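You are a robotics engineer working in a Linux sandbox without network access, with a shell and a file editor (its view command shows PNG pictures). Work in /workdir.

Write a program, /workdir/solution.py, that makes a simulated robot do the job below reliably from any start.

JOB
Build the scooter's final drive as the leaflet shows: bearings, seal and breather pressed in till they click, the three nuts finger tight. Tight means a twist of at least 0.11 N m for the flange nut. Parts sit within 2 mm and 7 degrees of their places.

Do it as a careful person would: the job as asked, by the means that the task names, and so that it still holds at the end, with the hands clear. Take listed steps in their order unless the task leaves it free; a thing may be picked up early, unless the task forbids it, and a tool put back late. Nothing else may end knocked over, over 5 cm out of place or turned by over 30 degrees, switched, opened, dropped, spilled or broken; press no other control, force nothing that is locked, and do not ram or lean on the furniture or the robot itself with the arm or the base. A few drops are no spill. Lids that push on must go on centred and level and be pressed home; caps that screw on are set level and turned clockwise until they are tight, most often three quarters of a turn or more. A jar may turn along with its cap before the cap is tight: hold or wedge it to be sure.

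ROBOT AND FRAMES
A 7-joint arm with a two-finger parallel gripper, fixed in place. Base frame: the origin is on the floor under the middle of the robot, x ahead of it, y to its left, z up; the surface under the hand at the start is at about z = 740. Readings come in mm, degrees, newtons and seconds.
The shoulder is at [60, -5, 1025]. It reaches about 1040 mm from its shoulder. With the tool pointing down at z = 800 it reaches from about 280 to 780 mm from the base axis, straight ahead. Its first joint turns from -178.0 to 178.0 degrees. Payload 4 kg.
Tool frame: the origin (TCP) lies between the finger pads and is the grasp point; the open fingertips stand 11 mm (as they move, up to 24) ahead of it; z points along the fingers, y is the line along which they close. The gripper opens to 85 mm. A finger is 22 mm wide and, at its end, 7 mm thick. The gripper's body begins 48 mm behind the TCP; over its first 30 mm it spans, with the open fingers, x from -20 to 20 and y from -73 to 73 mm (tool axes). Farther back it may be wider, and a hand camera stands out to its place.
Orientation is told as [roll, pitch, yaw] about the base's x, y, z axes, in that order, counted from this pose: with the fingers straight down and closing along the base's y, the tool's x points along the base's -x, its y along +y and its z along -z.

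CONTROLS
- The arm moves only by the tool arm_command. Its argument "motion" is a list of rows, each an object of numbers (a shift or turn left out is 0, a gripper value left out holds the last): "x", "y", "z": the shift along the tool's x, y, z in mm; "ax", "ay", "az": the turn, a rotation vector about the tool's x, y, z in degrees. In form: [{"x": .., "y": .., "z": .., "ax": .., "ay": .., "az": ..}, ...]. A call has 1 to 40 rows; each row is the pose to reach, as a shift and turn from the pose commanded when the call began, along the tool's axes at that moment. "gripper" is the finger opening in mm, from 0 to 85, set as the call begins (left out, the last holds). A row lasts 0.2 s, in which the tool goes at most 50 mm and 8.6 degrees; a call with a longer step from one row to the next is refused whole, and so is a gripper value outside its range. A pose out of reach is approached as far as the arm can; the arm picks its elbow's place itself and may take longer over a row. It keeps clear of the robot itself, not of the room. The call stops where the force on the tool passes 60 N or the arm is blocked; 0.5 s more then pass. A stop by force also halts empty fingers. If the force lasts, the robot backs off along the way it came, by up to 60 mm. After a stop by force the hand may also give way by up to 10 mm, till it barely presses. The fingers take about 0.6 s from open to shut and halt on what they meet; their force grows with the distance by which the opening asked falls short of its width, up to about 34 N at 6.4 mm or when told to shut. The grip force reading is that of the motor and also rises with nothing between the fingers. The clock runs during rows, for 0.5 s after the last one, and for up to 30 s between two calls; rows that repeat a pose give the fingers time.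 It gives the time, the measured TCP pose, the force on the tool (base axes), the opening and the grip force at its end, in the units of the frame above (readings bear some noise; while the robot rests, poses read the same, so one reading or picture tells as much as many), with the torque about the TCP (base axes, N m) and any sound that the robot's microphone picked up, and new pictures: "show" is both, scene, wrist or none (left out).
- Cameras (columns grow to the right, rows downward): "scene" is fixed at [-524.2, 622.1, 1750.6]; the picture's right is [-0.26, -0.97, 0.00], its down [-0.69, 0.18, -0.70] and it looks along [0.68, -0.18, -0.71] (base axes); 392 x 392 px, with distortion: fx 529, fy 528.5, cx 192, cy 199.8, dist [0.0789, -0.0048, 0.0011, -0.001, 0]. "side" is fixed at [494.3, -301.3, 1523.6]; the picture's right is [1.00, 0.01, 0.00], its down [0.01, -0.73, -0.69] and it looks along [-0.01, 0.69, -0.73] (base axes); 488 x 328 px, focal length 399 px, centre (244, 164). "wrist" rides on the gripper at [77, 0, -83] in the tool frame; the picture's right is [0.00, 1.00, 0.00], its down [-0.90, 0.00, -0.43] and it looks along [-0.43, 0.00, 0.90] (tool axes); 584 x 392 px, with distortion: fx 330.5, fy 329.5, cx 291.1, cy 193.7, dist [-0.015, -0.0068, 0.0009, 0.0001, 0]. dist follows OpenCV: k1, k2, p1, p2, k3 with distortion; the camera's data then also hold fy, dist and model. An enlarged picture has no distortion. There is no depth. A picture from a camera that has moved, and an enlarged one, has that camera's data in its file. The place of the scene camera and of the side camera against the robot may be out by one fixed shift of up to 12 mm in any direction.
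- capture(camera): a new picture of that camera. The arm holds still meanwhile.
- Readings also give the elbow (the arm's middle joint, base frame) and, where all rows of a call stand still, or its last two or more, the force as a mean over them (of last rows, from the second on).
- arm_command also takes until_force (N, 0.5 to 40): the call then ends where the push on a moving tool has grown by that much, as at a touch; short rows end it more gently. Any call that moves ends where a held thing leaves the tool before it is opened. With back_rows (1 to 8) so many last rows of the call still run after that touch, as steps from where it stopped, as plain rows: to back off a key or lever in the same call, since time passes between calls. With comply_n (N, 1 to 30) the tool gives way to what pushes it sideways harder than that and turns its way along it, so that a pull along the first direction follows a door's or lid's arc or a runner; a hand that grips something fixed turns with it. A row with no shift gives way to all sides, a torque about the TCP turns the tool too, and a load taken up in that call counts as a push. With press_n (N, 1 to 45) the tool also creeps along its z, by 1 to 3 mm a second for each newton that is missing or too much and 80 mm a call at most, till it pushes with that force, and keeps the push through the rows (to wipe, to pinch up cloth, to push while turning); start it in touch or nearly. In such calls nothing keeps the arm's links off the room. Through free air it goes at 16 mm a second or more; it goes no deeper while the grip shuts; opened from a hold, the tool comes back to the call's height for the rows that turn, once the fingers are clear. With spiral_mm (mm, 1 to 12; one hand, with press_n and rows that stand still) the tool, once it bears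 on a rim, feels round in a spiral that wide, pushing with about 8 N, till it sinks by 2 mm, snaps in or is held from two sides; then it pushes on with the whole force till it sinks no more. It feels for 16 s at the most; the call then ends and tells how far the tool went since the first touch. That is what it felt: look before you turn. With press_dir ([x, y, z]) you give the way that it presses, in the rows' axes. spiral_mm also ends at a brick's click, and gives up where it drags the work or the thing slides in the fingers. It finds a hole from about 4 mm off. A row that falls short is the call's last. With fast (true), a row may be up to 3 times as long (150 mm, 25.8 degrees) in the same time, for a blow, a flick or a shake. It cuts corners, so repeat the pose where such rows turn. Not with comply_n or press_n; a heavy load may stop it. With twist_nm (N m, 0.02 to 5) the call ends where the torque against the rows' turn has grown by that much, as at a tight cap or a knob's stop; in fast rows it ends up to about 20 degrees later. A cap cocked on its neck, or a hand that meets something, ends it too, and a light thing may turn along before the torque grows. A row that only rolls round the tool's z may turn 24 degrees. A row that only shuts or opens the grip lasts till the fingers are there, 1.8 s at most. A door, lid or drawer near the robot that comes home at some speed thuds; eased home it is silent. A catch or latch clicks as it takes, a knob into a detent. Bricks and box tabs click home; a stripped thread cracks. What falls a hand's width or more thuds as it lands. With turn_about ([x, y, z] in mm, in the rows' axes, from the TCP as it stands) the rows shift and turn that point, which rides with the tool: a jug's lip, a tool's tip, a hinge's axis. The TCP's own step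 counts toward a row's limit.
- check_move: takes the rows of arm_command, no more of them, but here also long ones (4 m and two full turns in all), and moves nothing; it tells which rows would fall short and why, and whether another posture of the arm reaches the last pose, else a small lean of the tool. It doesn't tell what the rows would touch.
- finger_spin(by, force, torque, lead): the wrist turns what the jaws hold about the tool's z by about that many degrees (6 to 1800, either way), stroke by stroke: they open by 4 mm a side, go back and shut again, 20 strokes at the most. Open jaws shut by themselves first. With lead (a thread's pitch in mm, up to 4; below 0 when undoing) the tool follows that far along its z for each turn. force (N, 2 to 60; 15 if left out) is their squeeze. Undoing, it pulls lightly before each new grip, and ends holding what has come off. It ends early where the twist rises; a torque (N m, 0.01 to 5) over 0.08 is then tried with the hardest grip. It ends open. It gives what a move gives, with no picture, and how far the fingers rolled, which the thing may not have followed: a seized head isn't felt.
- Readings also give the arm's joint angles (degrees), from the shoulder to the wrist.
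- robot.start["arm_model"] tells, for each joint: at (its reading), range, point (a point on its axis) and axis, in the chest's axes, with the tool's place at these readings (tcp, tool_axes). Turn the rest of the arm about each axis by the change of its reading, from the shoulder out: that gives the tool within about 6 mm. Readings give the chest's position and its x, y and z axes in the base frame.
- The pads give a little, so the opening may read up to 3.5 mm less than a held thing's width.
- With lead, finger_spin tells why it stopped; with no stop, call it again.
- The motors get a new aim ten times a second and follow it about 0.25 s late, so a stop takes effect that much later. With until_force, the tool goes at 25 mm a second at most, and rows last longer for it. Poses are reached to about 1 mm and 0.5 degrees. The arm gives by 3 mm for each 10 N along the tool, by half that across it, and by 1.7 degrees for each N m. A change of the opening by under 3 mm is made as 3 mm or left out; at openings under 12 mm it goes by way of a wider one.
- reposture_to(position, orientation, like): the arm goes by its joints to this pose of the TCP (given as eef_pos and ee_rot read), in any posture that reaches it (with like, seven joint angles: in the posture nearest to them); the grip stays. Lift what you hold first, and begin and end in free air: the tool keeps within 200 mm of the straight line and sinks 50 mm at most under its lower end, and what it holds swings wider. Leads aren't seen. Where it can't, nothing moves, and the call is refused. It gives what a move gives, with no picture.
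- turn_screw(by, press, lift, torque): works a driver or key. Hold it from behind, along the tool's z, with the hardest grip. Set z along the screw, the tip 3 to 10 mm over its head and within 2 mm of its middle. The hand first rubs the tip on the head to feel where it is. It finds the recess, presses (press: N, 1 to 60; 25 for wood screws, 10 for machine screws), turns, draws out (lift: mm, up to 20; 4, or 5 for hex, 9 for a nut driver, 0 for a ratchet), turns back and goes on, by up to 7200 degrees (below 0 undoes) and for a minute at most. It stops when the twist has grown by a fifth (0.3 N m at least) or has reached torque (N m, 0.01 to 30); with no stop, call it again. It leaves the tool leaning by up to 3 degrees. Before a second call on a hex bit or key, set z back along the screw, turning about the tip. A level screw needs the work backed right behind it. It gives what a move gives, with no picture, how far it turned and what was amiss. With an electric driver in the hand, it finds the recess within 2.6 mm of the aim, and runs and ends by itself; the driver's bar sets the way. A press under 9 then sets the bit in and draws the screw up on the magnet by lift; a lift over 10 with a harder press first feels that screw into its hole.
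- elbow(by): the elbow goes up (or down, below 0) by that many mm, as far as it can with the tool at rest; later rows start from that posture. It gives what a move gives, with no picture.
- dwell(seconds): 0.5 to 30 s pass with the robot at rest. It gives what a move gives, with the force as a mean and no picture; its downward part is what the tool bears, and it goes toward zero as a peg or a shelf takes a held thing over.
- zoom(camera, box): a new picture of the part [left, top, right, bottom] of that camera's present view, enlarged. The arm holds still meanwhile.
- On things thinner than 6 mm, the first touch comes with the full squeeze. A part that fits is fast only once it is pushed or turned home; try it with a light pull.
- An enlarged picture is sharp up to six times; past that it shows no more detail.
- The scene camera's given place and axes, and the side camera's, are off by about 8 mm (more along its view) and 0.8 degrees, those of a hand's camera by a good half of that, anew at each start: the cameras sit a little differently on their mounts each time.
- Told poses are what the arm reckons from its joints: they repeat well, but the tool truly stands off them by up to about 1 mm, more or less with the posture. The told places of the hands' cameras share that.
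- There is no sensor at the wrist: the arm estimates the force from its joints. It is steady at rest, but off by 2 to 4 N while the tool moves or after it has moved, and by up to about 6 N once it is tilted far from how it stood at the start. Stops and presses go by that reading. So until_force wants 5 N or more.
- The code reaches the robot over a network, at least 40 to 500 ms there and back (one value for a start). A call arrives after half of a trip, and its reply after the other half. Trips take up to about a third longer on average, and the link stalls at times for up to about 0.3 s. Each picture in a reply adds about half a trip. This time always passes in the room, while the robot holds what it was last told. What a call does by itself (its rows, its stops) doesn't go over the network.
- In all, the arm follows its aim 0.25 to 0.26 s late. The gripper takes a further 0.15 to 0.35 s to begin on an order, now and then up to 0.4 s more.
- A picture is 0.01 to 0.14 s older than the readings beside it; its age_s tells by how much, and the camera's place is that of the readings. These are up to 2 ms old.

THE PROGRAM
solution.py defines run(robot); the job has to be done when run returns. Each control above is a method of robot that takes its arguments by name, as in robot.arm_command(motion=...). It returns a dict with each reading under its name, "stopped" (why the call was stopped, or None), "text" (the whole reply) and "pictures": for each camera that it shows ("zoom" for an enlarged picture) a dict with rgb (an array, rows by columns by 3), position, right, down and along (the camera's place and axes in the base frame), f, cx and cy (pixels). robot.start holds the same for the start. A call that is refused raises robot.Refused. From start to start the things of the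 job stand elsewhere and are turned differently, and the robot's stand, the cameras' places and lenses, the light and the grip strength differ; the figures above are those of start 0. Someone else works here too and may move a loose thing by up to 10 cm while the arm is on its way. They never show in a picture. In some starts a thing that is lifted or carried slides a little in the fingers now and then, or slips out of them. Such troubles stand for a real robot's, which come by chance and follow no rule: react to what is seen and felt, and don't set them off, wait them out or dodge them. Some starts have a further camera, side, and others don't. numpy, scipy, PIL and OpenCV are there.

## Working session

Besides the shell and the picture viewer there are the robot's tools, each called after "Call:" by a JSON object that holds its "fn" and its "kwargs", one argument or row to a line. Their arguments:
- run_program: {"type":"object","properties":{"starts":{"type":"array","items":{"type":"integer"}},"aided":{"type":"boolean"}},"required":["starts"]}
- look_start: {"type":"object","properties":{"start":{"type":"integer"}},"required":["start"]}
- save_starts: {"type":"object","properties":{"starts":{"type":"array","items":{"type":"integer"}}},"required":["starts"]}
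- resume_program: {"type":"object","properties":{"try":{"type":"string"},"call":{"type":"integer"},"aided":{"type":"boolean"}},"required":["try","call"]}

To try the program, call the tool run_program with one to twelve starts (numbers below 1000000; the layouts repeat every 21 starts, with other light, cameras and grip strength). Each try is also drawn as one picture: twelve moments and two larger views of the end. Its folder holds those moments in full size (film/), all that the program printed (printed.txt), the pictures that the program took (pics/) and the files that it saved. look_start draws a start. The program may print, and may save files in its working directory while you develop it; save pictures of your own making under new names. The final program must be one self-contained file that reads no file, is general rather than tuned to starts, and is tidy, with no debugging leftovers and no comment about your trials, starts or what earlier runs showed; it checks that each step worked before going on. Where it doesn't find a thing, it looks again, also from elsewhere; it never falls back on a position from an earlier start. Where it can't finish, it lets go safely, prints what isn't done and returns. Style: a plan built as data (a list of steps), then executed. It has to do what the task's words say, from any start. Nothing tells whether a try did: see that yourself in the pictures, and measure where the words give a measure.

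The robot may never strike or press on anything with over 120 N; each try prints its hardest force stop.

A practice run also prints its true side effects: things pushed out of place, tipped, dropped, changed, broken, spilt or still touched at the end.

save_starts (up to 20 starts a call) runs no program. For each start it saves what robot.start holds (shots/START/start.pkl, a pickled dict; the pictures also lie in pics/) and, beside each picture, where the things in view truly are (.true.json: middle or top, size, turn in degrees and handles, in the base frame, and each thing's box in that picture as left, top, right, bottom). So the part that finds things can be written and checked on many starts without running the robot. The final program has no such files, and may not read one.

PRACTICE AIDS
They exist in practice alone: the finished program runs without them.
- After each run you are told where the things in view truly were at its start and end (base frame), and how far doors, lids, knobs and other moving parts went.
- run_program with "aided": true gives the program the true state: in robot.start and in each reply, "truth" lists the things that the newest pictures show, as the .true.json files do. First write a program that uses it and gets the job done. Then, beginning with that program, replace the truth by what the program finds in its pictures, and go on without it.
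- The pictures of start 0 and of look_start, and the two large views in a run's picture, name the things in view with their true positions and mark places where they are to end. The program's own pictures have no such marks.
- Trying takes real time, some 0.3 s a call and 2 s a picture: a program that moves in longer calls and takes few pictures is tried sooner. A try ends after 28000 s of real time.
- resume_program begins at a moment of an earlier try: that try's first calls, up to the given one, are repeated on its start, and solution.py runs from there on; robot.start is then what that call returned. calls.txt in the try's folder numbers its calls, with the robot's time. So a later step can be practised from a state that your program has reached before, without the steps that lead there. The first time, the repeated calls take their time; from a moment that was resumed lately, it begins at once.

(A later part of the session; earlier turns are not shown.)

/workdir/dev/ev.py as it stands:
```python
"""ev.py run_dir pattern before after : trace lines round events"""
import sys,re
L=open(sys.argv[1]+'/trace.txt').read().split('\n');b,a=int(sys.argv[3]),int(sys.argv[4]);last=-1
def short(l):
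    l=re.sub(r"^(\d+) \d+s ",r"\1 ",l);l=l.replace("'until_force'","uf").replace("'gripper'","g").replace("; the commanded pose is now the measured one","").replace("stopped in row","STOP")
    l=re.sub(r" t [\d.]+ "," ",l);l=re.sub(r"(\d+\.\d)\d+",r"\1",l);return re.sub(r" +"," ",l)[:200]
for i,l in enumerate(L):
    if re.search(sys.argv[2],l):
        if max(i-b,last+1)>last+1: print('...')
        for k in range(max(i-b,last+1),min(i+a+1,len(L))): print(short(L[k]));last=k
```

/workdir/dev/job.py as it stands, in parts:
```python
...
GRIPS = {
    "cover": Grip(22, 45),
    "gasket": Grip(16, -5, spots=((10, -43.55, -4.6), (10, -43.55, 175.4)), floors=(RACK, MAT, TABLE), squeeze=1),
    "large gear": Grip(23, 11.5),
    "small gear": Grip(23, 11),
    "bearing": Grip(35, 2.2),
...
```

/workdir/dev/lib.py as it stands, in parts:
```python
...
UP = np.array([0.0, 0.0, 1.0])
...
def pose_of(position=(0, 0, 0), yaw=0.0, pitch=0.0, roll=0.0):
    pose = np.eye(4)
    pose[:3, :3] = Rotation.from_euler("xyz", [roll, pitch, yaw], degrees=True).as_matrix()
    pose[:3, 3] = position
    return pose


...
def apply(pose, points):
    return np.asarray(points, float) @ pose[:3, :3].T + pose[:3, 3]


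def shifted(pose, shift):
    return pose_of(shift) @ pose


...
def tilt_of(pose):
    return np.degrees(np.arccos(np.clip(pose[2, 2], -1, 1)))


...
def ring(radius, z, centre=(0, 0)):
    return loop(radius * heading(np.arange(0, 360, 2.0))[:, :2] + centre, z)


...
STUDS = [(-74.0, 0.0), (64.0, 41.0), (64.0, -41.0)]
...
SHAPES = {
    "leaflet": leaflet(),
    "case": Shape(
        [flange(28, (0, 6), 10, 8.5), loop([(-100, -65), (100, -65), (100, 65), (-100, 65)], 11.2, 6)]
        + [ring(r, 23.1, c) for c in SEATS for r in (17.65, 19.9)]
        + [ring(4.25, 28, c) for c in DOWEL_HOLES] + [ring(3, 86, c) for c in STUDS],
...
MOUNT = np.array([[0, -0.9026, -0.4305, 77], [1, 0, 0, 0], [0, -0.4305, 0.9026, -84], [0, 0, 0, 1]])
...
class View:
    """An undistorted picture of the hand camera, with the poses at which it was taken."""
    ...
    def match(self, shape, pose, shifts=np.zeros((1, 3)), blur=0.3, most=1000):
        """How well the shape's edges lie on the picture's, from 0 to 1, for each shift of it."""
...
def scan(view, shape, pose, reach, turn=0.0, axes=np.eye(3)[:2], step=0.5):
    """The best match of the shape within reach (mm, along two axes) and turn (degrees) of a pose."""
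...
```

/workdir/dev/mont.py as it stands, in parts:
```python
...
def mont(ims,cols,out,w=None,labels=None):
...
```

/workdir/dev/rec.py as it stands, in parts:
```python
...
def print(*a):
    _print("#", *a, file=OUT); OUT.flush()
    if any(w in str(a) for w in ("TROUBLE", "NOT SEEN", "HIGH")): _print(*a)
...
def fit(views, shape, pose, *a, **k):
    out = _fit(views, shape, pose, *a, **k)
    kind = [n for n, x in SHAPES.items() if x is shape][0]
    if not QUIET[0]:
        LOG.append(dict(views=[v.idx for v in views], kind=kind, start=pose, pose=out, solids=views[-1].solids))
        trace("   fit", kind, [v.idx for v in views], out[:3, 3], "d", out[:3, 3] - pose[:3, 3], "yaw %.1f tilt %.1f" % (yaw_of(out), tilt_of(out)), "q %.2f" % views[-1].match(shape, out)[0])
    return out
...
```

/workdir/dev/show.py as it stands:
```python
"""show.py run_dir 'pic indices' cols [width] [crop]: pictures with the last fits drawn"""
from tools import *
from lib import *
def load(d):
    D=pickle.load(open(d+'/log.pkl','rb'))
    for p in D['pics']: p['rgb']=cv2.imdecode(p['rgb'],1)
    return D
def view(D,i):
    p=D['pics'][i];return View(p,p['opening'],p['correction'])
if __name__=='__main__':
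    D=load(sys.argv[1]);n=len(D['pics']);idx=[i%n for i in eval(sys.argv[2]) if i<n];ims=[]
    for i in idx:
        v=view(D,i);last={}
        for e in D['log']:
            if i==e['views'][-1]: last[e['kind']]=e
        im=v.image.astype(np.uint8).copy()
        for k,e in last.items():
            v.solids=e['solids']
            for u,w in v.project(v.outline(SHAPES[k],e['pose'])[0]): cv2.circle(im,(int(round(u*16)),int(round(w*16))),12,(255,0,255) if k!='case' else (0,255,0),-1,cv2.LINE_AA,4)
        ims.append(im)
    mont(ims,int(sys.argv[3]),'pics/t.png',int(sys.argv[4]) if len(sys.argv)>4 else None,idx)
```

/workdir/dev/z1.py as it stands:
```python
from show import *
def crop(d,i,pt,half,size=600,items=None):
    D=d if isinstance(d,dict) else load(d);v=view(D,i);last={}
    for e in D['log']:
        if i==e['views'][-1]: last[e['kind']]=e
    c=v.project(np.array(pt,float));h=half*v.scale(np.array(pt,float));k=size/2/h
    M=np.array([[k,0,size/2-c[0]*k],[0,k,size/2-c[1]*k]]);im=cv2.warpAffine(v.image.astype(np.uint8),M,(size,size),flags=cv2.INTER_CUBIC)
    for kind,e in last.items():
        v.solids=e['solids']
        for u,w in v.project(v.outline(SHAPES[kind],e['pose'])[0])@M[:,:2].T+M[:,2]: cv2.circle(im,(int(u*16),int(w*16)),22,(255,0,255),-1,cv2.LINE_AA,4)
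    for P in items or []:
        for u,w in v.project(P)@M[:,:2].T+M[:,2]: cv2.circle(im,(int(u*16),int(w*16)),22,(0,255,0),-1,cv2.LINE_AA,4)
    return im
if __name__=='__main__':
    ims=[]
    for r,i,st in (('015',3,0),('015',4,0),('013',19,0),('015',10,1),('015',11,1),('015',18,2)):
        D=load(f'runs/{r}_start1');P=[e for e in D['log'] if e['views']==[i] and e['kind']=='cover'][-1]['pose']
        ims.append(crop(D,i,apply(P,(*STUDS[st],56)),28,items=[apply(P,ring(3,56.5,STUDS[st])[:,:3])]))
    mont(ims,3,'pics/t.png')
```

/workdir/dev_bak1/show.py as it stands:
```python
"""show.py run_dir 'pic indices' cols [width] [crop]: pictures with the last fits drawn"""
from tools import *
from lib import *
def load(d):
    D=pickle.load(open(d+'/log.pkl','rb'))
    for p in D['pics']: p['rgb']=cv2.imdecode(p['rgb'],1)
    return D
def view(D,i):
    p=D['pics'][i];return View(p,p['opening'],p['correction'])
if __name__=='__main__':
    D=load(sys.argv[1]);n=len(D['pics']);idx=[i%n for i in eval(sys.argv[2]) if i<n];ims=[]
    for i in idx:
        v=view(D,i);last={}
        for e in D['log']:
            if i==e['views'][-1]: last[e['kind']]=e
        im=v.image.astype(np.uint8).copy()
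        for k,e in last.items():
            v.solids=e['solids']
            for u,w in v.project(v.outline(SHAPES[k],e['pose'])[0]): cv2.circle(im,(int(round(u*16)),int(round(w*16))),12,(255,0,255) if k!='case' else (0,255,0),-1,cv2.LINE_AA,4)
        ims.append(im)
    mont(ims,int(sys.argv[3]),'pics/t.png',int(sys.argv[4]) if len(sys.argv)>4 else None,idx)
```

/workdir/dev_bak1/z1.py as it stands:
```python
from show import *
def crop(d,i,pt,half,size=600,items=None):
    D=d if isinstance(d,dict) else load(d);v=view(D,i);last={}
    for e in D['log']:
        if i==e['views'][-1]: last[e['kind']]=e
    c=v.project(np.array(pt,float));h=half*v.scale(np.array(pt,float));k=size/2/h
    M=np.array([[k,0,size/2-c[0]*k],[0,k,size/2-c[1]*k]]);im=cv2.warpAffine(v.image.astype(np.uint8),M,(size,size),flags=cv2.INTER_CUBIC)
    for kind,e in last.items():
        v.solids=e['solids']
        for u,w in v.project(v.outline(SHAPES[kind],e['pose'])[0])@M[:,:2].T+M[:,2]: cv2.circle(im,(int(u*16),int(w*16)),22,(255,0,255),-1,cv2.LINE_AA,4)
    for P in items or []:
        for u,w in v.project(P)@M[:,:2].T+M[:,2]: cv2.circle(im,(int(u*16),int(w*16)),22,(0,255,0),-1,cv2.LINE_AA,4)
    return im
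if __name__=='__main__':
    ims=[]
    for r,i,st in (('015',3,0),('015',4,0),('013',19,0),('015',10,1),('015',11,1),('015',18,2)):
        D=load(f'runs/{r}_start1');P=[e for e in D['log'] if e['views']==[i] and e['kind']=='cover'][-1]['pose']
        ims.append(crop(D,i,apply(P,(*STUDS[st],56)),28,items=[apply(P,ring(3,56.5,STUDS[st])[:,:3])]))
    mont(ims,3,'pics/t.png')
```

```bash
cd /workdir; python3 dev/ev.py runs/017_start29 "=== step 3 " 0 75 | grep -v "zoom pic" | sed -n '10,80p' | cut -c1-170
```

```text
111 arm 3 {uf: 7} [568.8, 193.3, 799.0] [-0.1, 0.1, -164.7] F [-0.1, -0.9, 2.6] w 23.5 0.0 
 fit countershaft [42] [568.4 194.4 745.3] d [0.0 0.1 0. ] yaw 15.2 tilt 0.0 q 0.6
113 arm 3 {g: 0.0} [569.0, 193.7, 799.3] [-0.2, -0.3, -164.7] F [-0.5, 2.1, 1.6] w 14.5 38.3 
114 arm 4 {} [569.1, 193.6, 813.3] [-0.2, -0.3, -164.7] F [1.2, -0.4, -2.3] w 14.5 39.0 
115 arm 10 {} [456.2, 355.2, 903.9] [-0.3, -0.4, -135.6] F [0.6, -0.7, -1.4] w 14.5 39.1 
 fit countershaft [43] [455.6 355.3 850.2] d [ 0.0 -0.1 0. ] yaw 45.0 tilt 0.5 q 0.5
 fit case [43] [454.9 353.2 741.1] d [ 0.0 -0.0 0. ] yaw -120.7 tilt 0.0 q 0.7
117 arm 5 {} [456.2, 354.6, 827.8] [0.0, 0.1, -136.2] F [0.8, -0.4, -0.8] w 14.5 38.9 
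 fit countershaft [44] [455.8 354.8 773.9] d [ 0.0 -0.0 0. ] yaw 44.7 tilt 0.2 q 0.5
 fit case [44] [454.8 353.0 741.1] d [-0.0 -0.1 -0. ] yaw -120.7 tilt 0.0 q 0.8
119 arm 3 {uf: 10} [456.6, 354.4, 820.1] [-0.4, 0.3, -136.1] F [-0.3, -0.5, 1.8] w 14.5 38.4 STOP 2: FORCE
# countershaft height 8.0
120 arm 2 {} [456.8, 354.3, 828.0] [-0.4, 0.4, -136.1] F [0.8, -0.1, -1.9] w 14.5 39.2 
121 arm 2 {} [455.6, 355.2, 827.3] [0.1, 0.1, -137.6] F [1.1, -1.2, -1.7] w 14.5 39.0 
 fit countershaft [45] [455.3 355.2 773.7] d [0.0 0.0 0. ] yaw 42.9 tilt 0.2 q 0.5
 fit countershaft [45] [452.4 352.4 784.1] d [ 0.2 0.1 -0.8] yaw 42.9 tilt 15.2 q 0.3
 fit countershaft [45] [454.9 354.7 782.0] d [ 0.4 0.3 -0.8] yaw 43.1 tilt 10.5 q 0.3
 fit countershaft [45] [455.0 354.9 779.6] d [-0.2 -0.1 -0.7] yaw 42.8 tilt 7.6 q 0.3
 fit countershaft [45] [457.0 356.7 779.7] d [ 0.4 0.4 -1.0] yaw 43.1 tilt 2.3 q 0.4
 fit countershaft [45] [455.8 355.6 774.2] d [-0. 0.0 -0.1] yaw 42.8 tilt 0.4 q 0.5
 fit countershaft [45] [458.0 357.6 775.3 ] d [-0.2 -0.0 0.7] yaw 43.2 tilt 2.8 q 0.4
 fit countershaft [45] [462.1 361.2 777.9] d [-0.4 -0.5 0.3] yaw 42.5 tilt 6.8 q 0.3
 fit countershaft [45] [468.5 366.6 784.1] d [ 0.5 -0.0 1.2] yaw 43.0 tilt 11.0 q 0.3
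 fit countershaft [45] [468.5 367.0 780.0] d [-0.2 -0.3 0.0] yaw 43.4 tilt 15.3 q 0.2
 fit case [45] [454.9 353.0 741.1] d [ 0.0 -0.0 -0. ] yaw -120.7 tilt 0.0 q 0.8
123 arm 3 {uf: 10} [456.9, 354.5, 812.3] [-0.1, -0.4, -137.1] F [-1.5, -2.8, 6.9] w 14.5 40.0 
# countershaft height 0.7
124 arm 2 {} [456.8, 354.4, 812.8] [-0.2, -0.4, -137.1] F [0.1, -1.3, 1.1] w 14.5 38.5 
125 arm 3 {g: 20.7} [456.9, 354.4, 813.1] [-0.2, -0.3, -137.1] F [0.0, -1.2, 1.8] w 20.3 0.1 
126 arm 5 {} [456.7, 354.1, 848.8] [-0.2, -0.3, -137.1] F [-0.3, -0.3, -2.7] w 20.3 0.0 
 fit case [46] [454.9 352.7 741.1] d [ 0.0 0.2 -0. ] yaw -120.7 tilt 0.0 q 0.8
 fit countershaft [46] [455.9 354.5 758.0] d [ 0. -0. 0.0] yaw 43.0 tilt 0.2 q 0.6
# sits -0.4 tilt 0.2 match [0.6]
=== step 4 output shaft from call 127
128 arm 10 {g: 70.0} [583.8, 92.4, 875.1] [0.1, -0.3, -169.8] F [0.4, 0.8, -0.3] w 69.9 0.0 
 fit output shaft [47] [617.1 145.9 741.1] d [ 0.2 -0.0 0. ] yaw 0.1 tilt 0.0 q 0.6
130 arm 4 {g: 23.7} [617.6, 145.8, 853.3] [-0.1, 0.2, -165.1] F [0.2, -0.3, 0.3] w 24.4 0.0 
 fit output shaft [48] [615.5 144.3 741.1] d [-0.1 0.3 0. ] yaw 0.1 tilt 0.0 q 0.6
 fit output shaft [47, 48] [618.3 145.0 745.3] d [ 0.2 -0.0 0. ] yaw 0.1 tilt 0.0 q 0.6
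 fit output shaft [47, 48] [615.6 144.3 741.1] d [0.1 0.0 0. ] yaw 0.1 tilt 0.0 q 0.6
 fit output shaft [48] [617.6 144.7 745.3] d [-0.7 -0.2 0. ] yaw 0.1 tilt 0.0 q 0.7
132 arm 3 {uf: 7} [618.0, 144.8, 816.7] [-0.1, 0.2, -164.6] F [0.5, -1.2, 2.6] w 24.1 0.0 
 fit output shaft [49] [617.8 145.0 745.3] d [0.1 0.3 0. ] yaw 0.0 tilt 0.0 q 0.7
134 arm 3 {g: 0.0} [618.1, 144.6, 817.0] [-0.1, 0.2, -164.6] F [0.1, -1.2, 2.4] w 14.5 39.5 
135 arm 4 {} [618.5, 144.7, 831.7] [-0.1, 0.2, -164.6] F [-0.5, 0.1, -0.7] w 14.5 38.9 
136 arm 13 {} [434.2, 315.9, 923.3] [-0.1, 0.1, -135.4] F [0.7, -0.3, -0.4] w 14.5 38.7 
 fit output shaft [50] [434.0 316.5 852.5 ] d [0.1 0.0 0. ] yaw 29.3 tilt 0.1 q 0.6
 fit output shaft [50] [416.1 298.9 853.4] d [-0.3 -0.2 -1.0] yaw 29.1 tilt 15.8 q 0.5
 fit output shaft [50] [418.5 301.3 849.1] d [-0.5 -0.4 -1.6] yaw 29.2 tilt 11.7 q 0.5
 fit output shaft [50] [431.9 314.4 850.8] d [-0.1 -0.2 -0.0] yaw 28.7 tilt 8.4 q 0.5
 fit output shaft [50] [434.6 316.9 856.3 ] d [-0.6 -0.7 -1.9] yaw 28.8 tilt 3.6 q 0.4
 fit output shaft [50] [434.3 316.7 852.8] d [0.3 0.3 0.3] yaw 29.3 tilt 0.1 q 0.6
 fit output shaft [50] [433.5 315.4 847.6] d [ 0.3 -0.1 2.0] yaw 29.4 tilt 2.9 q 0.6
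 fit output shaft [50] [436.6 319.0 855.9] d [-0.1 -0.1 0.0] yaw 28.6 tilt 7.5 q 0.4
 fit output shaft [50] [436.6 319.0 853.7] d [0.2 0.2 1.4] yaw 28.8 tilt 11.5 q 0.4
 fit output shaft [50] [438.7 320.9 856.9] d [0.7 0.6 0.2] yaw 29.3 tilt 16.8 q 0.6
 fit case [50] [454.8 353.2 741.1] d [-0.5 -0.0 0. ] yaw -120.7 tilt 0.0 q 0.7
```

```bash
cd /workdir; python3 - <<'E'
p='dev/ev.py';s=open(p).read()
s=s.replace("for k in range(max(i-b,last+1),min(i+a+1,len(L))): print(short(L[k]));last=k","""for k in range(max(i-b,last+1),min(i+a+1,len(L))):
            last=k
            if 'zoom pic' in L[k]: continue
            same=lambda j:0<=j<len(L) and L[j].startswith('   fit') and L[j].split(']')[0]==L[k].split(']')[0]
            if same(k-1) and (same(k+1) or same(k-2)): continue
            print(short(L[k]))""")
open(p,'w').write(s)
E
python3 dev/ev.py runs/017_start29 "output shaft height" 26 10| cut -c1-170; python3 dev/show.py runs/017_start29 "[49,50,51,52]" 2 500
```

```text
...
 fit output shaft [50] [434.0 316.5 852.5 ] d [0.1 0.0 0. ] yaw 29.3 tilt 0.1 q 0.6
 fit case [50] [454.8 353.2 741.1] d [-0.5 -0.0 0. ] yaw -120.7 tilt 0.0 q 0.7
138 arm 5 {} [433.9, 317.1, 845.4] [0.0, 0.1, -134.9] F [0.6, 0.4, -0.1] w 14.5 39.1 
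 fit output shaft [51] [433.7 317.4 774.1] d [-0.0 -0.0 0. ] yaw 29.8 tilt 0.1 q 0.5
 fit case [51] [454.9 353.2 741.1] d [ 0.0 -0.0 0. ] yaw -120.7 tilt 0.0 q 0.8
140 arm 4 {uf: 10} [441.2, 323.8, 838.4] [-0.1, -12.3, -135.9] F [1.4, 1.8, 3.1] w 14.5 38.9 
# output shaft height -1.5
141 arm 2 {} [441.3, 324.0, 838.4] [-0.1, -12.3, -135.9] F [1.5, 1.7, 0.6] w 14.5 39.2 
142 arm 3 {g: 20.7} [441.3, 323.9, 838.4] [-0.1, -12.3, -135.9] F [1.5, 1.5, 0.2] w 20.3 0.1 
143 arm 5 {} [441.1, 323.4, 878.6] [-0.1, -12.3, -135.9] F [0.1, 0.3, -1.9] w 20.3 0.0 
 fit case [52] [455.0 352.7 741.1] d [0.1 0.1 0. ] yaw -120.7 tilt 0.0 q 0.8
 fit output shaft [52] [433.6 316.6 758.0] d [ 0. -0. 0.2] yaw 29.6 tilt 0.0 q 0.0
# sits -0.6 tilt 0.0 match [0.0]
# NOT SEEN IN PLACE
=== step 5 large gear from call 144
145 arm 10 {g: 70.0} [470.2, 62.2, 874.8] [-0.1, 0.1, -171.5] F [0.3, 1.7, -0.2] w 69.9 0.0 
```

View /workdir/pics/t.png

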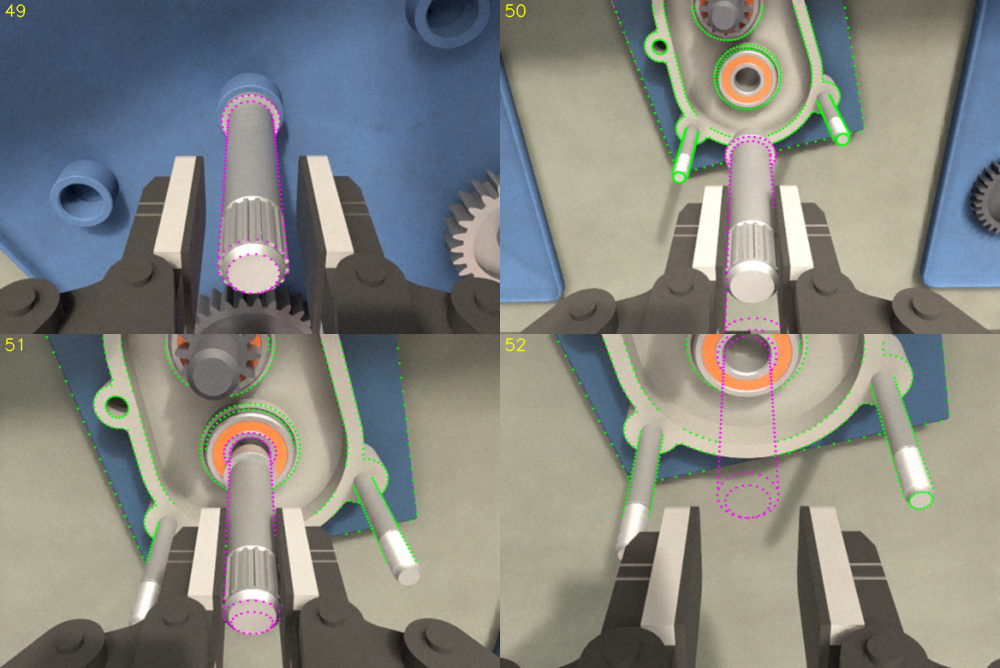

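```bash
cd /workdir; cat > dev/t13.py <<'E'
"""true in-hand shifts from the truth"""
from show import *
import glob
KIND = {'gear case on its stand':'case','dark countershaft':'countershaft','long output shaft':'output shaft','golden input shaft':'input shaft','large final gear':'large gear','smaller counter gear':'small gear','bronze collar':'collar','countershaft washer':'washer','case dowel':'dowel','green case gasket':'gasket','gear case cover':'cover','ball bearing':'bearing','flange nut':'nut','oil seal':'seal','red breather cap':'breather'}
def hand(p):
    axes=np.column_stack([p[k] for k in("right","down","along")]);t=pose_of(p['position']);t[:3,:3]=Rotation.from_matrix(axes).as_matrix();return t@inv(MOUNT)
def episodes(d):
    D=pickle.load(open(d+'/log.pkl','rb'));first={}
    for e in D['log']:
        if len(e['views'])==1 and e['kind'] not in('case','leaflet'): first.setdefault((e['views'][0],e['kind']),e)
    out=[];prev=None
    for (i,k),e in first.items():
        p=D['pics'][i];w=p['opening'];g=GRIPS[k].width
        T=[t for t in p['truth'] or [] if KIND.get(t['name'])==k];mid=apply(e['start'],SHAPES[k].height/2*UP)
        t=min(T,key=lambda t:norm(t['centre']-mid),default=None);H=hand(p)
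        if k=='cover' and abs(w-g)>2 and e['pose'][2,3]>760: continue
        rec=dict(i=i,e=e,H=H,t=t,c=None if t is None or norm(t['centre']-mid)>25 else apply(inv(H),t['centre']))
        if abs(w-g)<2.5 and (k!='cover' or norm(apply(e['pose'],(0,0,45))-H[:3,3])<30) and prev and prev[0]==k: 
            if not out or out[-1][1] is not prev[1]: out.append((k,prev[1],[]))
            out[-1][2].append(rec)
        elif abs(w-g-9)<2: prev=(k,rec)
    return D,out
if __name__=='__main__':
  for d in sys.argv[1:]:
    D,E=episodes(d);print(d)
    for k,pre,ins in E:
        if pre['c'] is None: continue
        ds=[(r['i'],(r['c']-pre['c'])[[0,2]].round(1).tolist(),r['t']['tilt'],round(float(tilt_of(r['H']@inv(pre['H']))))) for r in ins if r['c'] is not None]
        if any(norm(x[1])>1.7 or abs(x[2]-x[3])>1 for x in ds): print('  ',k,pre['i'],pre['t']['tilt'],ds[:4],len(ds))
E
python3 dev/t13.py runs/017_start{21,24,26,27,28,29,30,31,32}
```

```text
runs/017_start21
   collar 58 0 [(59, [0.2, 0.9], 2, 0), (60, [0.5, 1.5], 3, 2)] 2
   washer 76 0 [(77, [0.2, -0.1], 2, 0), (78, [-0.3, -0.2], 2, 0)] 2
   dowel 88 0 [(89, [-0.8, -1.7], 1, 0), (90, [-0.4, -0.5], 4, 3)] 2
runs/017_start24
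   washer 80 0 [(81, [0.2, -0.0], 3, 0), (82, [0.2, -0.6], 3, 0)] 2
runs/017_start26
   large gear 52 0 [(53, [-0.2, 3.4], 0, 0), (54, [-0.2, 3.5], 0, 1)] 2
   washer 76 0 [(77, [-0.0, -0.9], 5, 0), (78, [0.5, -0.5], 4, 0)] 2
   nut 106 0 [(107, [-0.9, -3.0], 0, 0), (108, [-0.6, -2.2], 3, 4), (109, [-0.8, -2.3], 3, 4), (110, [-0.6, -2.6], 3, 3)] 16
runs/017_start27
   bearing 33 0 [(34, [1.3, -1.1], 1, 1), (35, [1.2, -1.3], 1, 0)] 2
   washer 76 0 [(77, [0.2, -1.9], 8, 0), (78, [0.6, -1.6], 8, 0)] 2
   dowel 82 0 [(83, [-0.7, 0.3], 1, 0), (84, [-0.8, 0.4], 1, 0), (85, [-1.0, 0.5], 9, 7)] 3
runs/017_start28
   washer 86 0 [(87, [-0.2, -0.6], 6, 0), (88, [-0.1, -1.1], 6, 1)] 2
   nut 118 0 [(119, [1.3, -0.5], 0, 0), (120, [1.4, -0.3], 1, 0), (121, [0.4, -0.8], 3, 1), (122, [0.9, -1.1], 4, 0)] 16
runs/017_start29
   washer 79 0 [(80, [-0.6, -0.3], 2, 0), (81, [-0.7, 0.1], 2, 0)] 2
runs/017_start30
   countershaft 40 0 [(41, [0.2, 2.9], 1, 0), (42, [0.7, 2.5], 1, 2)] 2
   washer 81 0 [(82, [-0.8, -0.6], 6, 0), (83, [-0.3, -1.5], 6, 0)] 2
runs/017_start31
   cover 116 0 [(117, [0.4, -0.0], 0, 0), (118, [1.3, 2.4], 3, 0)] 2
runs/017_start32
   bearing 42 0 [(43, [0.3, 2.4], 0, 0), (44, [-0.3, 2.9], 1, 1)] 2
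   input shaft 78 0 [(79, [-0.3, 2.9], 0, 0), (80, [-0.2, 2.0], 0, 0)] 2
```

```bash
cd /workdir; python3 dev/ev.py runs/017_start26 "=== step 15" 0 50 | sed -n '10,32p'| cut -c1-170; python3 - <<'E'
import sys;sys.path.insert(0,'dev')
from z1 import *
D=load('runs/017_start26');ims=[]
idx=sorted({e['views'][0] for e in D['log'] if e['kind']=='cover'});print(idx)
for i,st in ((107,0),(108,0),(109,0),(127,1),(128,1),(129,1)):
    P=[e for e in D['log'] if e['views']==[i] and e['kind']=='cover'][-1]['pose']
    ims.append(crop(D,i,apply(P,(*STUDS[st],56)),24,400,items=[apply(P,ring(3,56.5,STUDS[st])[:,:3])]))
mont(ims,3,'pics/t.png')
E
```

```text
365 arm 3 {uf: 7} [170.1, 608.8, 772.1] [0.3, -0.2, -127.9] F [-1.1, -1.2, 0.4] w 23.2 0.2 
 fit nut [126] [170.8 608.9 744.6] d [ 0.0 -0.0 -0. ] yaw -8.3 tilt 0.0 q 0.9
367 arm 3 {g: 0.0} [170.1, 608.9, 772.4] [0.3, -0.1, -127.9] F [-0.2, -1.2, -0.2] w 14.0 43.7 
368 arm 4 {} [170.0, 609.7, 786.6] [0.3, -0.1, -127.9] F [0.5, 1.2, -0.2] w 14.0 43.7 
369 arm 16 {} [547.0, 361.1, 877.4] [0.3, -0.2, -122.4] F [0.7, 1.4, -0.3] w 14.0 43.6 
 fit nut [127] [546.8 360.3 849.7] d [-0.1 -0.3 0. ] yaw -2.8 tilt 0.1 q 0.8
 fit cover [127] [525.6 287.0 769.9] d [-0.2 -0.2 -0. ] yaw 41.8 tilt 0.0 q 0.6
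371 arm 2 {} [545.4, 361.6, 862.2] [-0.1, 3.6, -122.3] F [0.9, 1.4, -0.3] w 14.0 43.9 
 fit nut [128] [545.3 360.3 831.5] d [-0.0 0.0 0. ] yaw -2.8 tilt 0.3 q 0.9
 fit cover [128] [525.8 286.8 769.9] d [-0.2 -0.1 0. ] yaw 41.8 tilt 0.0 q 0.6
373 arm 3 {uf: 10} [546.3, 362.1, 853.7] [0.3, 4.0, -121.8] F [0.4, 2.0, -1.0] w 14.0 43.7 STOP 2: FORCE
# second nut height 10.8
374 arm 2 {} [546.3, 362.1, 861.9] [0.3, 4.0, -121.8] F [-1.2, 0.1, -2.2] w 14.0 43.6 
375 arm 7 {} [547.5, 361.1, 862.2] [0.6, 3.6, -166.9] F [0.1, 0.5, -3.7] w 14.0 43.8 
 fit nut [129] [546.6 360.5 831.1] d [-0.0 0.1 -0. ] yaw -47.3 tilt 0.3 q 0.8
 fit cover [129] [525.6 287.1 769.9] d [-0.2 0.3 -0. ] yaw 41.6 tilt 0.0 q 0.8
377 arm 3 {uf: 10} [545.7, 360.4, 853.7] [0.3, 6.3, -167.4] F [0.1, 1.8, 1.5] w 14.0 43.8 STOP 2: FORCE
# second nut height 10.9
378 arm 2 {} [545.8, 360.0, 861.8] [0.3, 6.3, -167.4] F [-1.0, 1.9, -1.7] w 14.0 44.0 
[98, 99, 100, 101, 102, 103, 107, 108, 109, 110, 111, 112, 113, 114, 115, 116, 117, 118, 119, 120, 121, 122, 123, 127, 128, 129, 130, 131, 132, 133, 134, 135, 136, 137, 138, 139, 140, 141, 142]
```

View /workdir/pics/t.png

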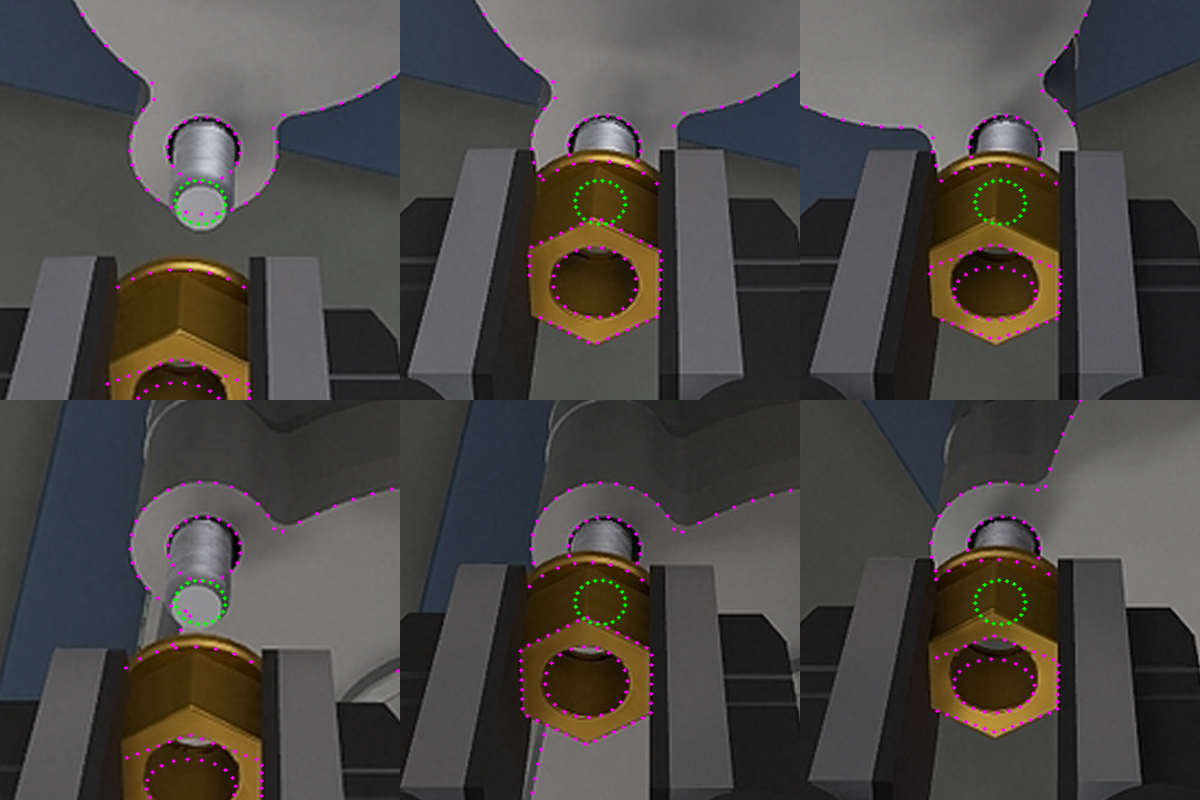

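```bash
cd /workdir; for s in 21 24 32 28; do echo == $s; python3 dev/ev.py runs/017_start$s "second dowel height" 18 4 | grep -v "fit case"| cut -c1-150 | tail -9; done; python3 - <<'E'
import sys;sys.path.insert(0,'dev')
from z1 import *
ims=[]
for s in (21,32):
    D=load(f'runs/017_start{s}')
    idx=sorted({e['views'][-1] for e in D['log'] if e['kind']=='dowel'})[-4:];print(idx)
    for i in idx:
        P=[e for e in D['log'] if e['views']==[i] and e['kind']=='dowel'][-1]['pose']
        ims.append(crop(D,i,apply(P,(0,0,8)),26,330))
mont(ims,4,'pics/t.png')
E
```

```text
== 21
...
248 arm 5 {} [479.1, 419.4, 817.3] [0.1, -3.1, -131.8] F [-1.7, -1.3, -1.6] w 8.0 28.6 
 fit dowel [90] [476.9 416.1 774.6] d [0.0 0.0 0. ] yaw 48.2 tilt 0.1 q 0.5
250 arm 3 {uf: 10} [479.6, 419.6, 804.1] [0.1, -3.1, -131.8] F [-1.2, -2.6, 0.0] w 8.0 28.6 STOP 3: FORCE
# second dowel height 2.7
251 arm 2 {} [479.7, 418.6, 804.3] [0.1, -3.1, -131.8] F [-0.9, -1.8, -1.2] w 8.0 29.1 
252 arm 3 {g: 14.0} [479.7, 418.7, 804.2] [0.1, -3.1, -131.8] F [-0.9, -1.8, -1.1] w 13.7 0.0 
253 arm 4 {} [479.6, 418.4, 828.2] [0.1, -3.1, -131.8] F [-0.9, -2.2, -1.2] w 13.7 0.0 
== 24
...
258 arm 5 {} [349.3, 447.6, 810.7] [-0.2, -0.3, -142.4] F [0.3, 0.8, 1.0] w 8.0 32.8 
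 fit dowel [94] [351.2 450.1 775.1] d [ 0.0 0.0 -0. ] yaw 22.9 tilt 0.2 q 0.5
260 arm 3 {uf: 10} [354.8, 452.2, 806.3] [-0.2, -3.6, -142.0] F [1.6, 1.2, 4.4] w 8.0 32.6 STOP 3: FORCE
# second dowel height 4.2
261 arm 2 {} [353.6, 452.2, 806.1] [-0.2, -3.6, -142.0] F [1.9, 1.3, 3.6] w 8.0 33.0 
262 arm 3 {g: 14.0} [353.8, 452.1, 806.1] [-0.2, -3.6, -142.0] F [2.0, 1.2, 3.9] w 13.6 0.0 
263 arm 4 {} [353.7, 452.0, 830.1] [-0.2, -3.6, -142.0] F [0.2, -0.3, -0.2] w 13.6 0.0 
== 32
...
283 arm 5 {} [361.2, 374.1, 816.8] [0.1, -3.3, -135.5] F [-1.9, 1.1, 3.3] w 8.1 32.7 
 fit dowel [104] [358.3 371.2 773.4] d [-0.1 0.1 0. ] yaw 44.6 tilt 0.4 q 0.5
285 arm 3 {uf: 10} [361.6, 375.4, 805.3] [-0.3, -4.0, -135.5] F [0.7, -0.5, 2.6] w 8.1 32.6 STOP 3: FORCE
# second dowel height 3.6
286 arm 2 {} [361.1, 374.1, 805.2] [0.1, -3.3, -135.5] F [0.5, 0.8, 1.2] w 8.1 32.9 
287 arm 3 {g: 14.0} [361.1, 374.2, 805.1] [0.1, -3.3, -135.5] F [0.5, 0.8, 1.2] w 13.5 0.1 
288 arm 4 {} [361.0, 374.1, 829.0] [0.1, -3.4, -135.5] F [0.4, -0.5, 0.1] w 13.5 0.1 
== 28
281 arm 2 {} [659.3, -16.8, 806.8] [0.3, -4.2, -149.8] F [1.3, 0.8, 0.9] w 8.0 41.2 
282 arm 20 {} [663.5, -13.7, 806.8] [0.3, -4.0, 53.6] F [-0.7, 0.2, -0.1] w 8.0 41.2 heard: pop
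283 arm 4 {} [664.8, -13.6, 806.8] [0.3, -4.1, 30.0] F [0.4, -0.2, 0.6] w 8.0 40.7 
 fit dowel [102] [661.0 -15.9 773.0] d [-0.1 -0.0 0. ] yaw -105.2 tilt 0.4 q 0.3
285 arm 3 {uf: 10} [660.9, -16.7, 804.7] [-0.2, 3.2, 29.9] F [0.8, 0.2, 1.4] w 8.0 41.1 STOP 3: FORCE
# second dowel height 3.1
286 arm 2 {} [660.7, -15.7, 804.8] [0.3, 3.3, 29.9] F [0.1, 0.1, 1.1] w 8.0 40.6 
287 arm 3 {g: 14.0} [660.7, -15.6, 804.8] [0.2, 3.3, 29.9] F [0.2, 0.2, 1.1] w 14.3 0.1 
288 arm 4 {} [661.1, -15.8, 828.5] [0.2, 3.3, 29.9] F [0.1, 0.5, 0.4] w 14.3 0.1 
[88, 89, 90, 91]
[102, 103, 104, 105]
```

View /workdir/pics/t.png

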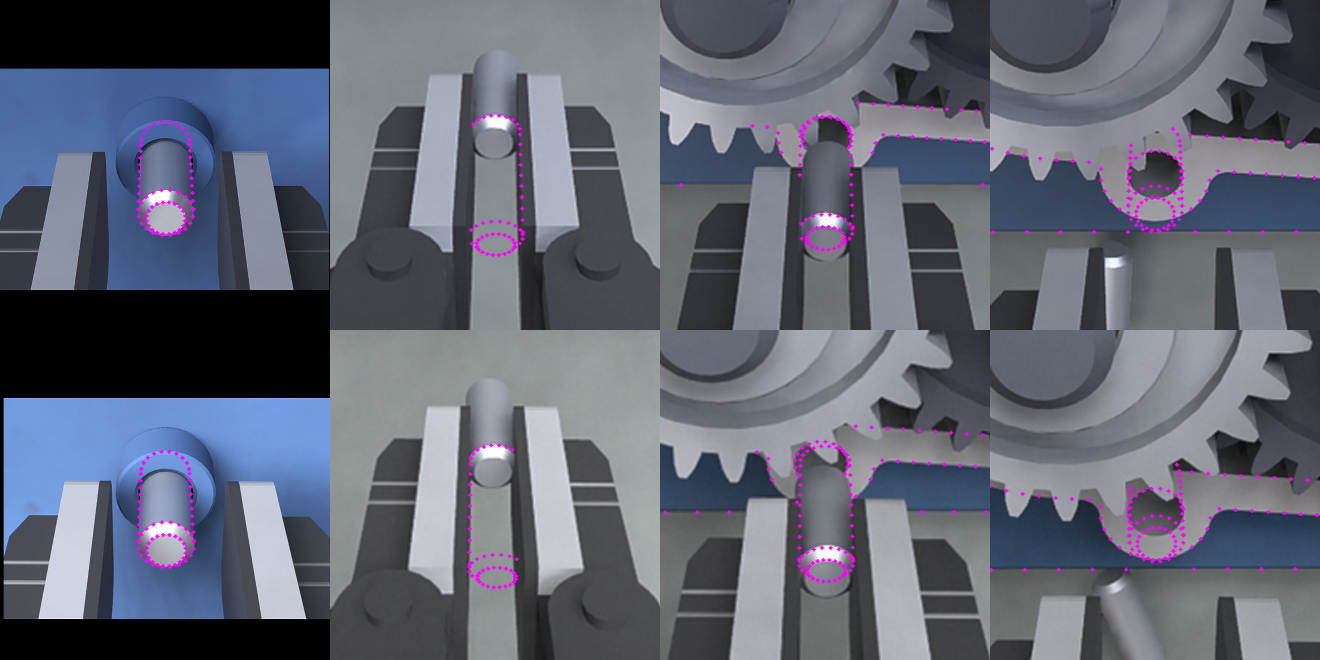

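```bash
cd /workdir; cat > dev/t14.py <<'E'
"""offline test of the hold check"""
from t13 import *
import pickle as pk, os
def hold(view,shape,pose,free):
    axes=view.hand[:3,:3]
    start=scan(view,shape,pose,6,3,axes.T[1:],0.4) if 0 else None
    shifts=np.array([(0,y,z) for y in np.arange(-1.2,1.3,.4) for z in np.arange(-6,6.1,.4)])
    sc=view.match(shape,pose,shifts@axes.T,0.25,300)*(1-0.01*abs(shifts[:,2]))
    start=shifted(pose,axes@shifts[sc.argmax()])
    return fit([view],shape,start,(free,1,3,0.1,0.3,3),axes)
if __name__=='__main__':
  S={}
  for d in sorted(glob.glob('runs/017_start*'))+['runs/015_start1']:
    if not os.path.exists(d+'/log.pkl'): continue
    D,E=episodes(d)
    for k,pre,ins in E:
        sh=SHAPES[k];p0=[e for e in D['log'] if e['views']==[pre['i']] and e['kind']==k][-1]['pose'];h0=inv(pre['H'])@p0
        if k!='gasket': h0[1,3]-=apply(h0,(0,0,GRIPS[k].tips+3))[1]
        res=[]
        for r in ins[:2]:
            p=D['pics'][r['i']];v=View(dict(p,rgb=cv2.imdecode(p['rgb'],1)),p['opening'],p['correction'])
            a=hold(v,sh,v.hand@h0,0.2);b=hold(v,sh,v.hand@h0,3);m=lambda P:apply(inv(v.hand)@P,(0,0,0))-h0[:3,3]
            res.append([*m(a),v.match(sh,a)[0],*m(b)[::2],v.match(sh,b)[0]])
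            tr=(r['c']-pre['c'])[::2] if r['c'] is not None and pre['c'] is not None else None
            if abs(m(a)[2])>1.2 or abs(m(a)[0])>.5 or v.match(sh,a)[0]<.7*sh.usual: print(d[-9:],k,r['i'],np.round(res[-1],2),'true',None if tr is None else tr.round(1))
            else: S.setdefault(k,[]).append(res[-1])
  for k,x in S.items(): print('%-13s'%k,len(x),np.mean(x,0).round(2),np.std(x,0).round(2),'minq %.2f'%np.min(x,0)[3])
E
time python3 dev/t14.py
```

```text
7_start21 dowel 83 [-0.   -0.29  0.19  0.52 -0.11  0.34  0.5 ] true [-0.3 -0.4]
7_start21 dowel 89 [-0.01 -0.28 -1.2   0.46 -0.37 -0.68  0.46] true [-0.8 -1.7]
7_start21 dowel 90 [-0.   -0.27 -1.28  0.53 -0.19 -1.02  0.53] true [-0.4 -0.5]
7_start24 output shaft 51 [ 0.02 -0.22 -0.07  0.51  0.42 -0.53  0.53] true [-0.3  0.2]
7_start24 output shaft 52 [ 0.01 -0.24 -0.02  0.47  0.25 -0.28  0.48] true [-0.1  0.1]
7_start24 dowel 93 [ 0.   -0.27  0.1   0.44  0.21 -0.18  0.44] true [0.  0.4]
7_start24 dowel 94 [ 0.   -0.26  0.24  0.52  0.07  0.13  0.52] true [0.7 0.2]
7_start24 cover 108 [-0.14 -0.19  0.99  0.62 -0.26  1.08  0.62] true [0.3 0.6]
7_start24 seal 132 [-0.   -0.26  0.18  0.62 -0.08  0.27  0.63] true None
7_start24 seal 133 [-0.01 -0.24  0.2   0.61 -0.1   0.34  0.61] true None
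7_start26 large gear 53 [0.03 0.13 3.28 0.77 0.09 3.2  0.77] true [-0.2  3.4]
7_start26 large gear 54 [0.02 0.13 3.3  0.77 0.06 3.24 0.76] true [-0.2  3.5]
7_start26 nut 107 [-0.01  0.25 -2.4   0.9  -0.45 -1.8   0.86] true [-0.9 -3. ]
7_start26 nut 108 [-0.01  0.24 -2.41  0.9  -0.48 -1.79  0.87] true [-0.6 -2.2]
7_start27 washer 78 [-0.   -0.03 -0.56  0.59 -0.28 -0.3   0.62] true [ 0.6 -1.6]
7_start27 dowel 83 [-0.   -0.14  0.25  0.51 -0.04  0.31  0.52] true [-0.7  0.3]
7_start27 dowel 84 [-0.   -0.19  0.27  0.44 -0.07  0.37  0.44] true [-0.8  0.4]
7_start27 dowel 91 [-0.   -0.23  0.08  0.45 -0.07  0.16  0.45] true [-0.4 -0.3]
7_start28 dowel 93 [0.   0.14 0.15 0.52 0.04 0.11 0.52] true [ 0. -0.]
7_start28 dowel 100 [-0.    0.12  0.19  0.47 -0.04  0.24  0.47] true [0.2 0.6]
7_start28 dowel 101 [ 0.    0.15  0.17  0.51 -0.01  0.19  0.51] true [-0.4  0.4]
7_start29 bearing 36 [-0.03  0.05  1.55  0.9  -0.26  1.88  0.9 ] true [-0.1  0.6]
7_start29 bearing 37 [-0.02  0.    1.27  0.69 -0.3   1.66  0.69] true [-0.6  1.1]
7_start29 dowel 92 [-0.    0.06  0.1   0.4  -0.06  0.19  0.4 ] true [-0.2 -0.1]
7_start29 dowel 93 [-0.   -0.52 -0.27  0.48 -0.   -0.26  0.48] true [ 0.1 -0.7]
7_start30 countershaft 41 [ 0.01 -0.25  2.8   0.63  0.26  2.51  0.64] true [0.2 2.9]
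7_start30 countershaft 42 [ 0.01 -0.24  2.77  0.64  0.4   2.31  0.66] true [0.7 2.5]
7_start30 dowel 88 [-0.   -0.42  0.12  0.51 -0.08  0.23  0.51] true [1.1 0. ]
7_start30 dowel 89 [ 0.   -0.43  0.1   0.42  0.11 -0.05  0.42] true [0.5 0.3]
7_start30 dowel 94 [ 0.01 -0.31  0.05  0.52  0.36 -0.46  0.52] true [-0.3  0.4]
7_start30 nut 129 [ 0.   -0.38  1.39  0.86 -0.01  1.41  0.86] true None
7_start30 nut 130 [ 0.   -0.32  1.41  0.83  0.07  1.33  0.83] true None
7_start31 dowel 95 [-0.   -0.31  0.24  0.46 -0.16  0.45  0.46] true [-0.6  0.2]
7_start31 dowel 96 [ 0.   -0.32  0.22  0.45  0.04  0.16  0.44] true [-1.   0.2]
7_start31 dowel 101 [ 0.   -0.33 -0.14  0.38  0.32 -0.57  0.39] true [ 1.2 -0.1]
7_start31 dowel 102 [ 0.01 -0.3  -0.13  0.45  0.39 -0.65  0.45] true [0.8 0.1]
7_start31 cover 118 [ 0.03 -0.66  2.13  0.54  0.2   1.53  0.53] true [1.3 2.4]
7_start32 bearing 43 [-0.02 -0.15  3.03  0.79 -0.13  3.18  0.79] true [0.3 2.4]
7_start32 bearing 44 [-0.01 -0.11  3.01  0.83 -0.07  3.08  0.83] true [-0.3  2.9]
7_start32 input shaft 79 [ 0.01 -0.18  2.9   0.79  0.26  2.57  0.78] true [-0.3  2.9]
7_start32 input shaft 80 [ 0.   -0.18  2.84  0.79  0.19  2.61  0.79] true [-0.2  2. ]
7_start32 dowel 103 [ 0.01 -0.05 -0.04  0.46  0.26 -0.39  0.46] true [-0.6  0.3]
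7_start32 dowel 104 [-0.    0.    0.11  0.52 -0.22  0.41  0.53] true [-0.7 -0.1]
15_start1 nut 3 [ 0.   -0.49 -2.04  0.9   0.04 -2.09  0.9 ] true None
15_start1 nut 4 [-0.   -0.5  -2.02  0.89 -0.11 -1.89  0.89] true None
bearing       50 [-0.01 -0.11  0.25  0.87 -0.11  0.38  0.87] [0.03 0.19 0.27 0.05 0.3  0.32 0.05] minq 0.76
countershaft  16 [ 0.01 -0.05  0.15  0.64  0.39 -0.28  0.64] [0.01 0.25 0.29 0.09 0.17 0.29 0.09] minq 0.46
output shaft  16 [ 0.01 -0.08  0.05  0.63  0.18 -0.14  0.62] [0.01 0.11 0.07 0.05 0.2  0.24 0.05] minq 0.53
large gear    16 [-0.   -0.14  0.07  0.74 -0.01  0.08  0.74] [0.05 0.15 0.29 0.06 0.17 0.35 0.06] minq 0.63
collar        18 [ 0.   -0.11  0.25  0.84  0.05  0.2   0.84] [0.01 0.18 0.33 0.04 0.15 0.34 0.04] minq 0.76
input shaft   16 [ 0.   -0.14  0.05  0.72  0.18 -0.18  0.72] [0.   0.25 0.14 0.04 0.14 0.2  0.04] minq 0.65
small gear    18 [ 0.01 -0.1   0.06  0.8   0.04  0.02  0.8 ] [0.02 0.16 0.26 0.05 0.07 0.31 0.05] minq 0.71
washer        17 [-0.    0.05 -0.31  0.79  0.01 -0.32  0.78] [0.01 0.29 0.44 0.07 0.28 0.39 0.07] minq 0.65
dowel         14 [ 0.   -0.04  0.18  0.58  0.    0.17  0.58] [0.   0.25 0.11 0.05 0.16 0.3  0.05] minq 0.53
gasket        18 [-0.01 -0.1  -0.38  0.87  0.02 -0.41  0.87] [0.13 0.46 0.23 0.02 0.25 0.27 0.01] minq 0.85
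cover         16 [-0.   -0.09  0.61  0.75  0.02  0.64  0.76] [0.06 0.18 0.23 0.05 0.16 0.26 0.05] minq 0.65
nut           48 [-0.   -0.15  0.07  0.83 -0.05  0.12  0.83] [0.   0.2  0.35 0.06 0.19 0.38 0.06] minq 0.67
seal          12 [ 0.01 -0.18  0.25  0.76  0.11  0.11  0.76] [0.01 0.14 0.21 0.04 0.12 0.12 0.04] minq 0.68
breather      14 [-0.01 -0.22 -0.54  0.73 -0.32 -0.11  0.74] [0.   0.13 0.26 0.05 0.17 0.41 0.05] minq 0.65
real	0m19.592s
user	0m18.506s
sys	0m0.380s
```

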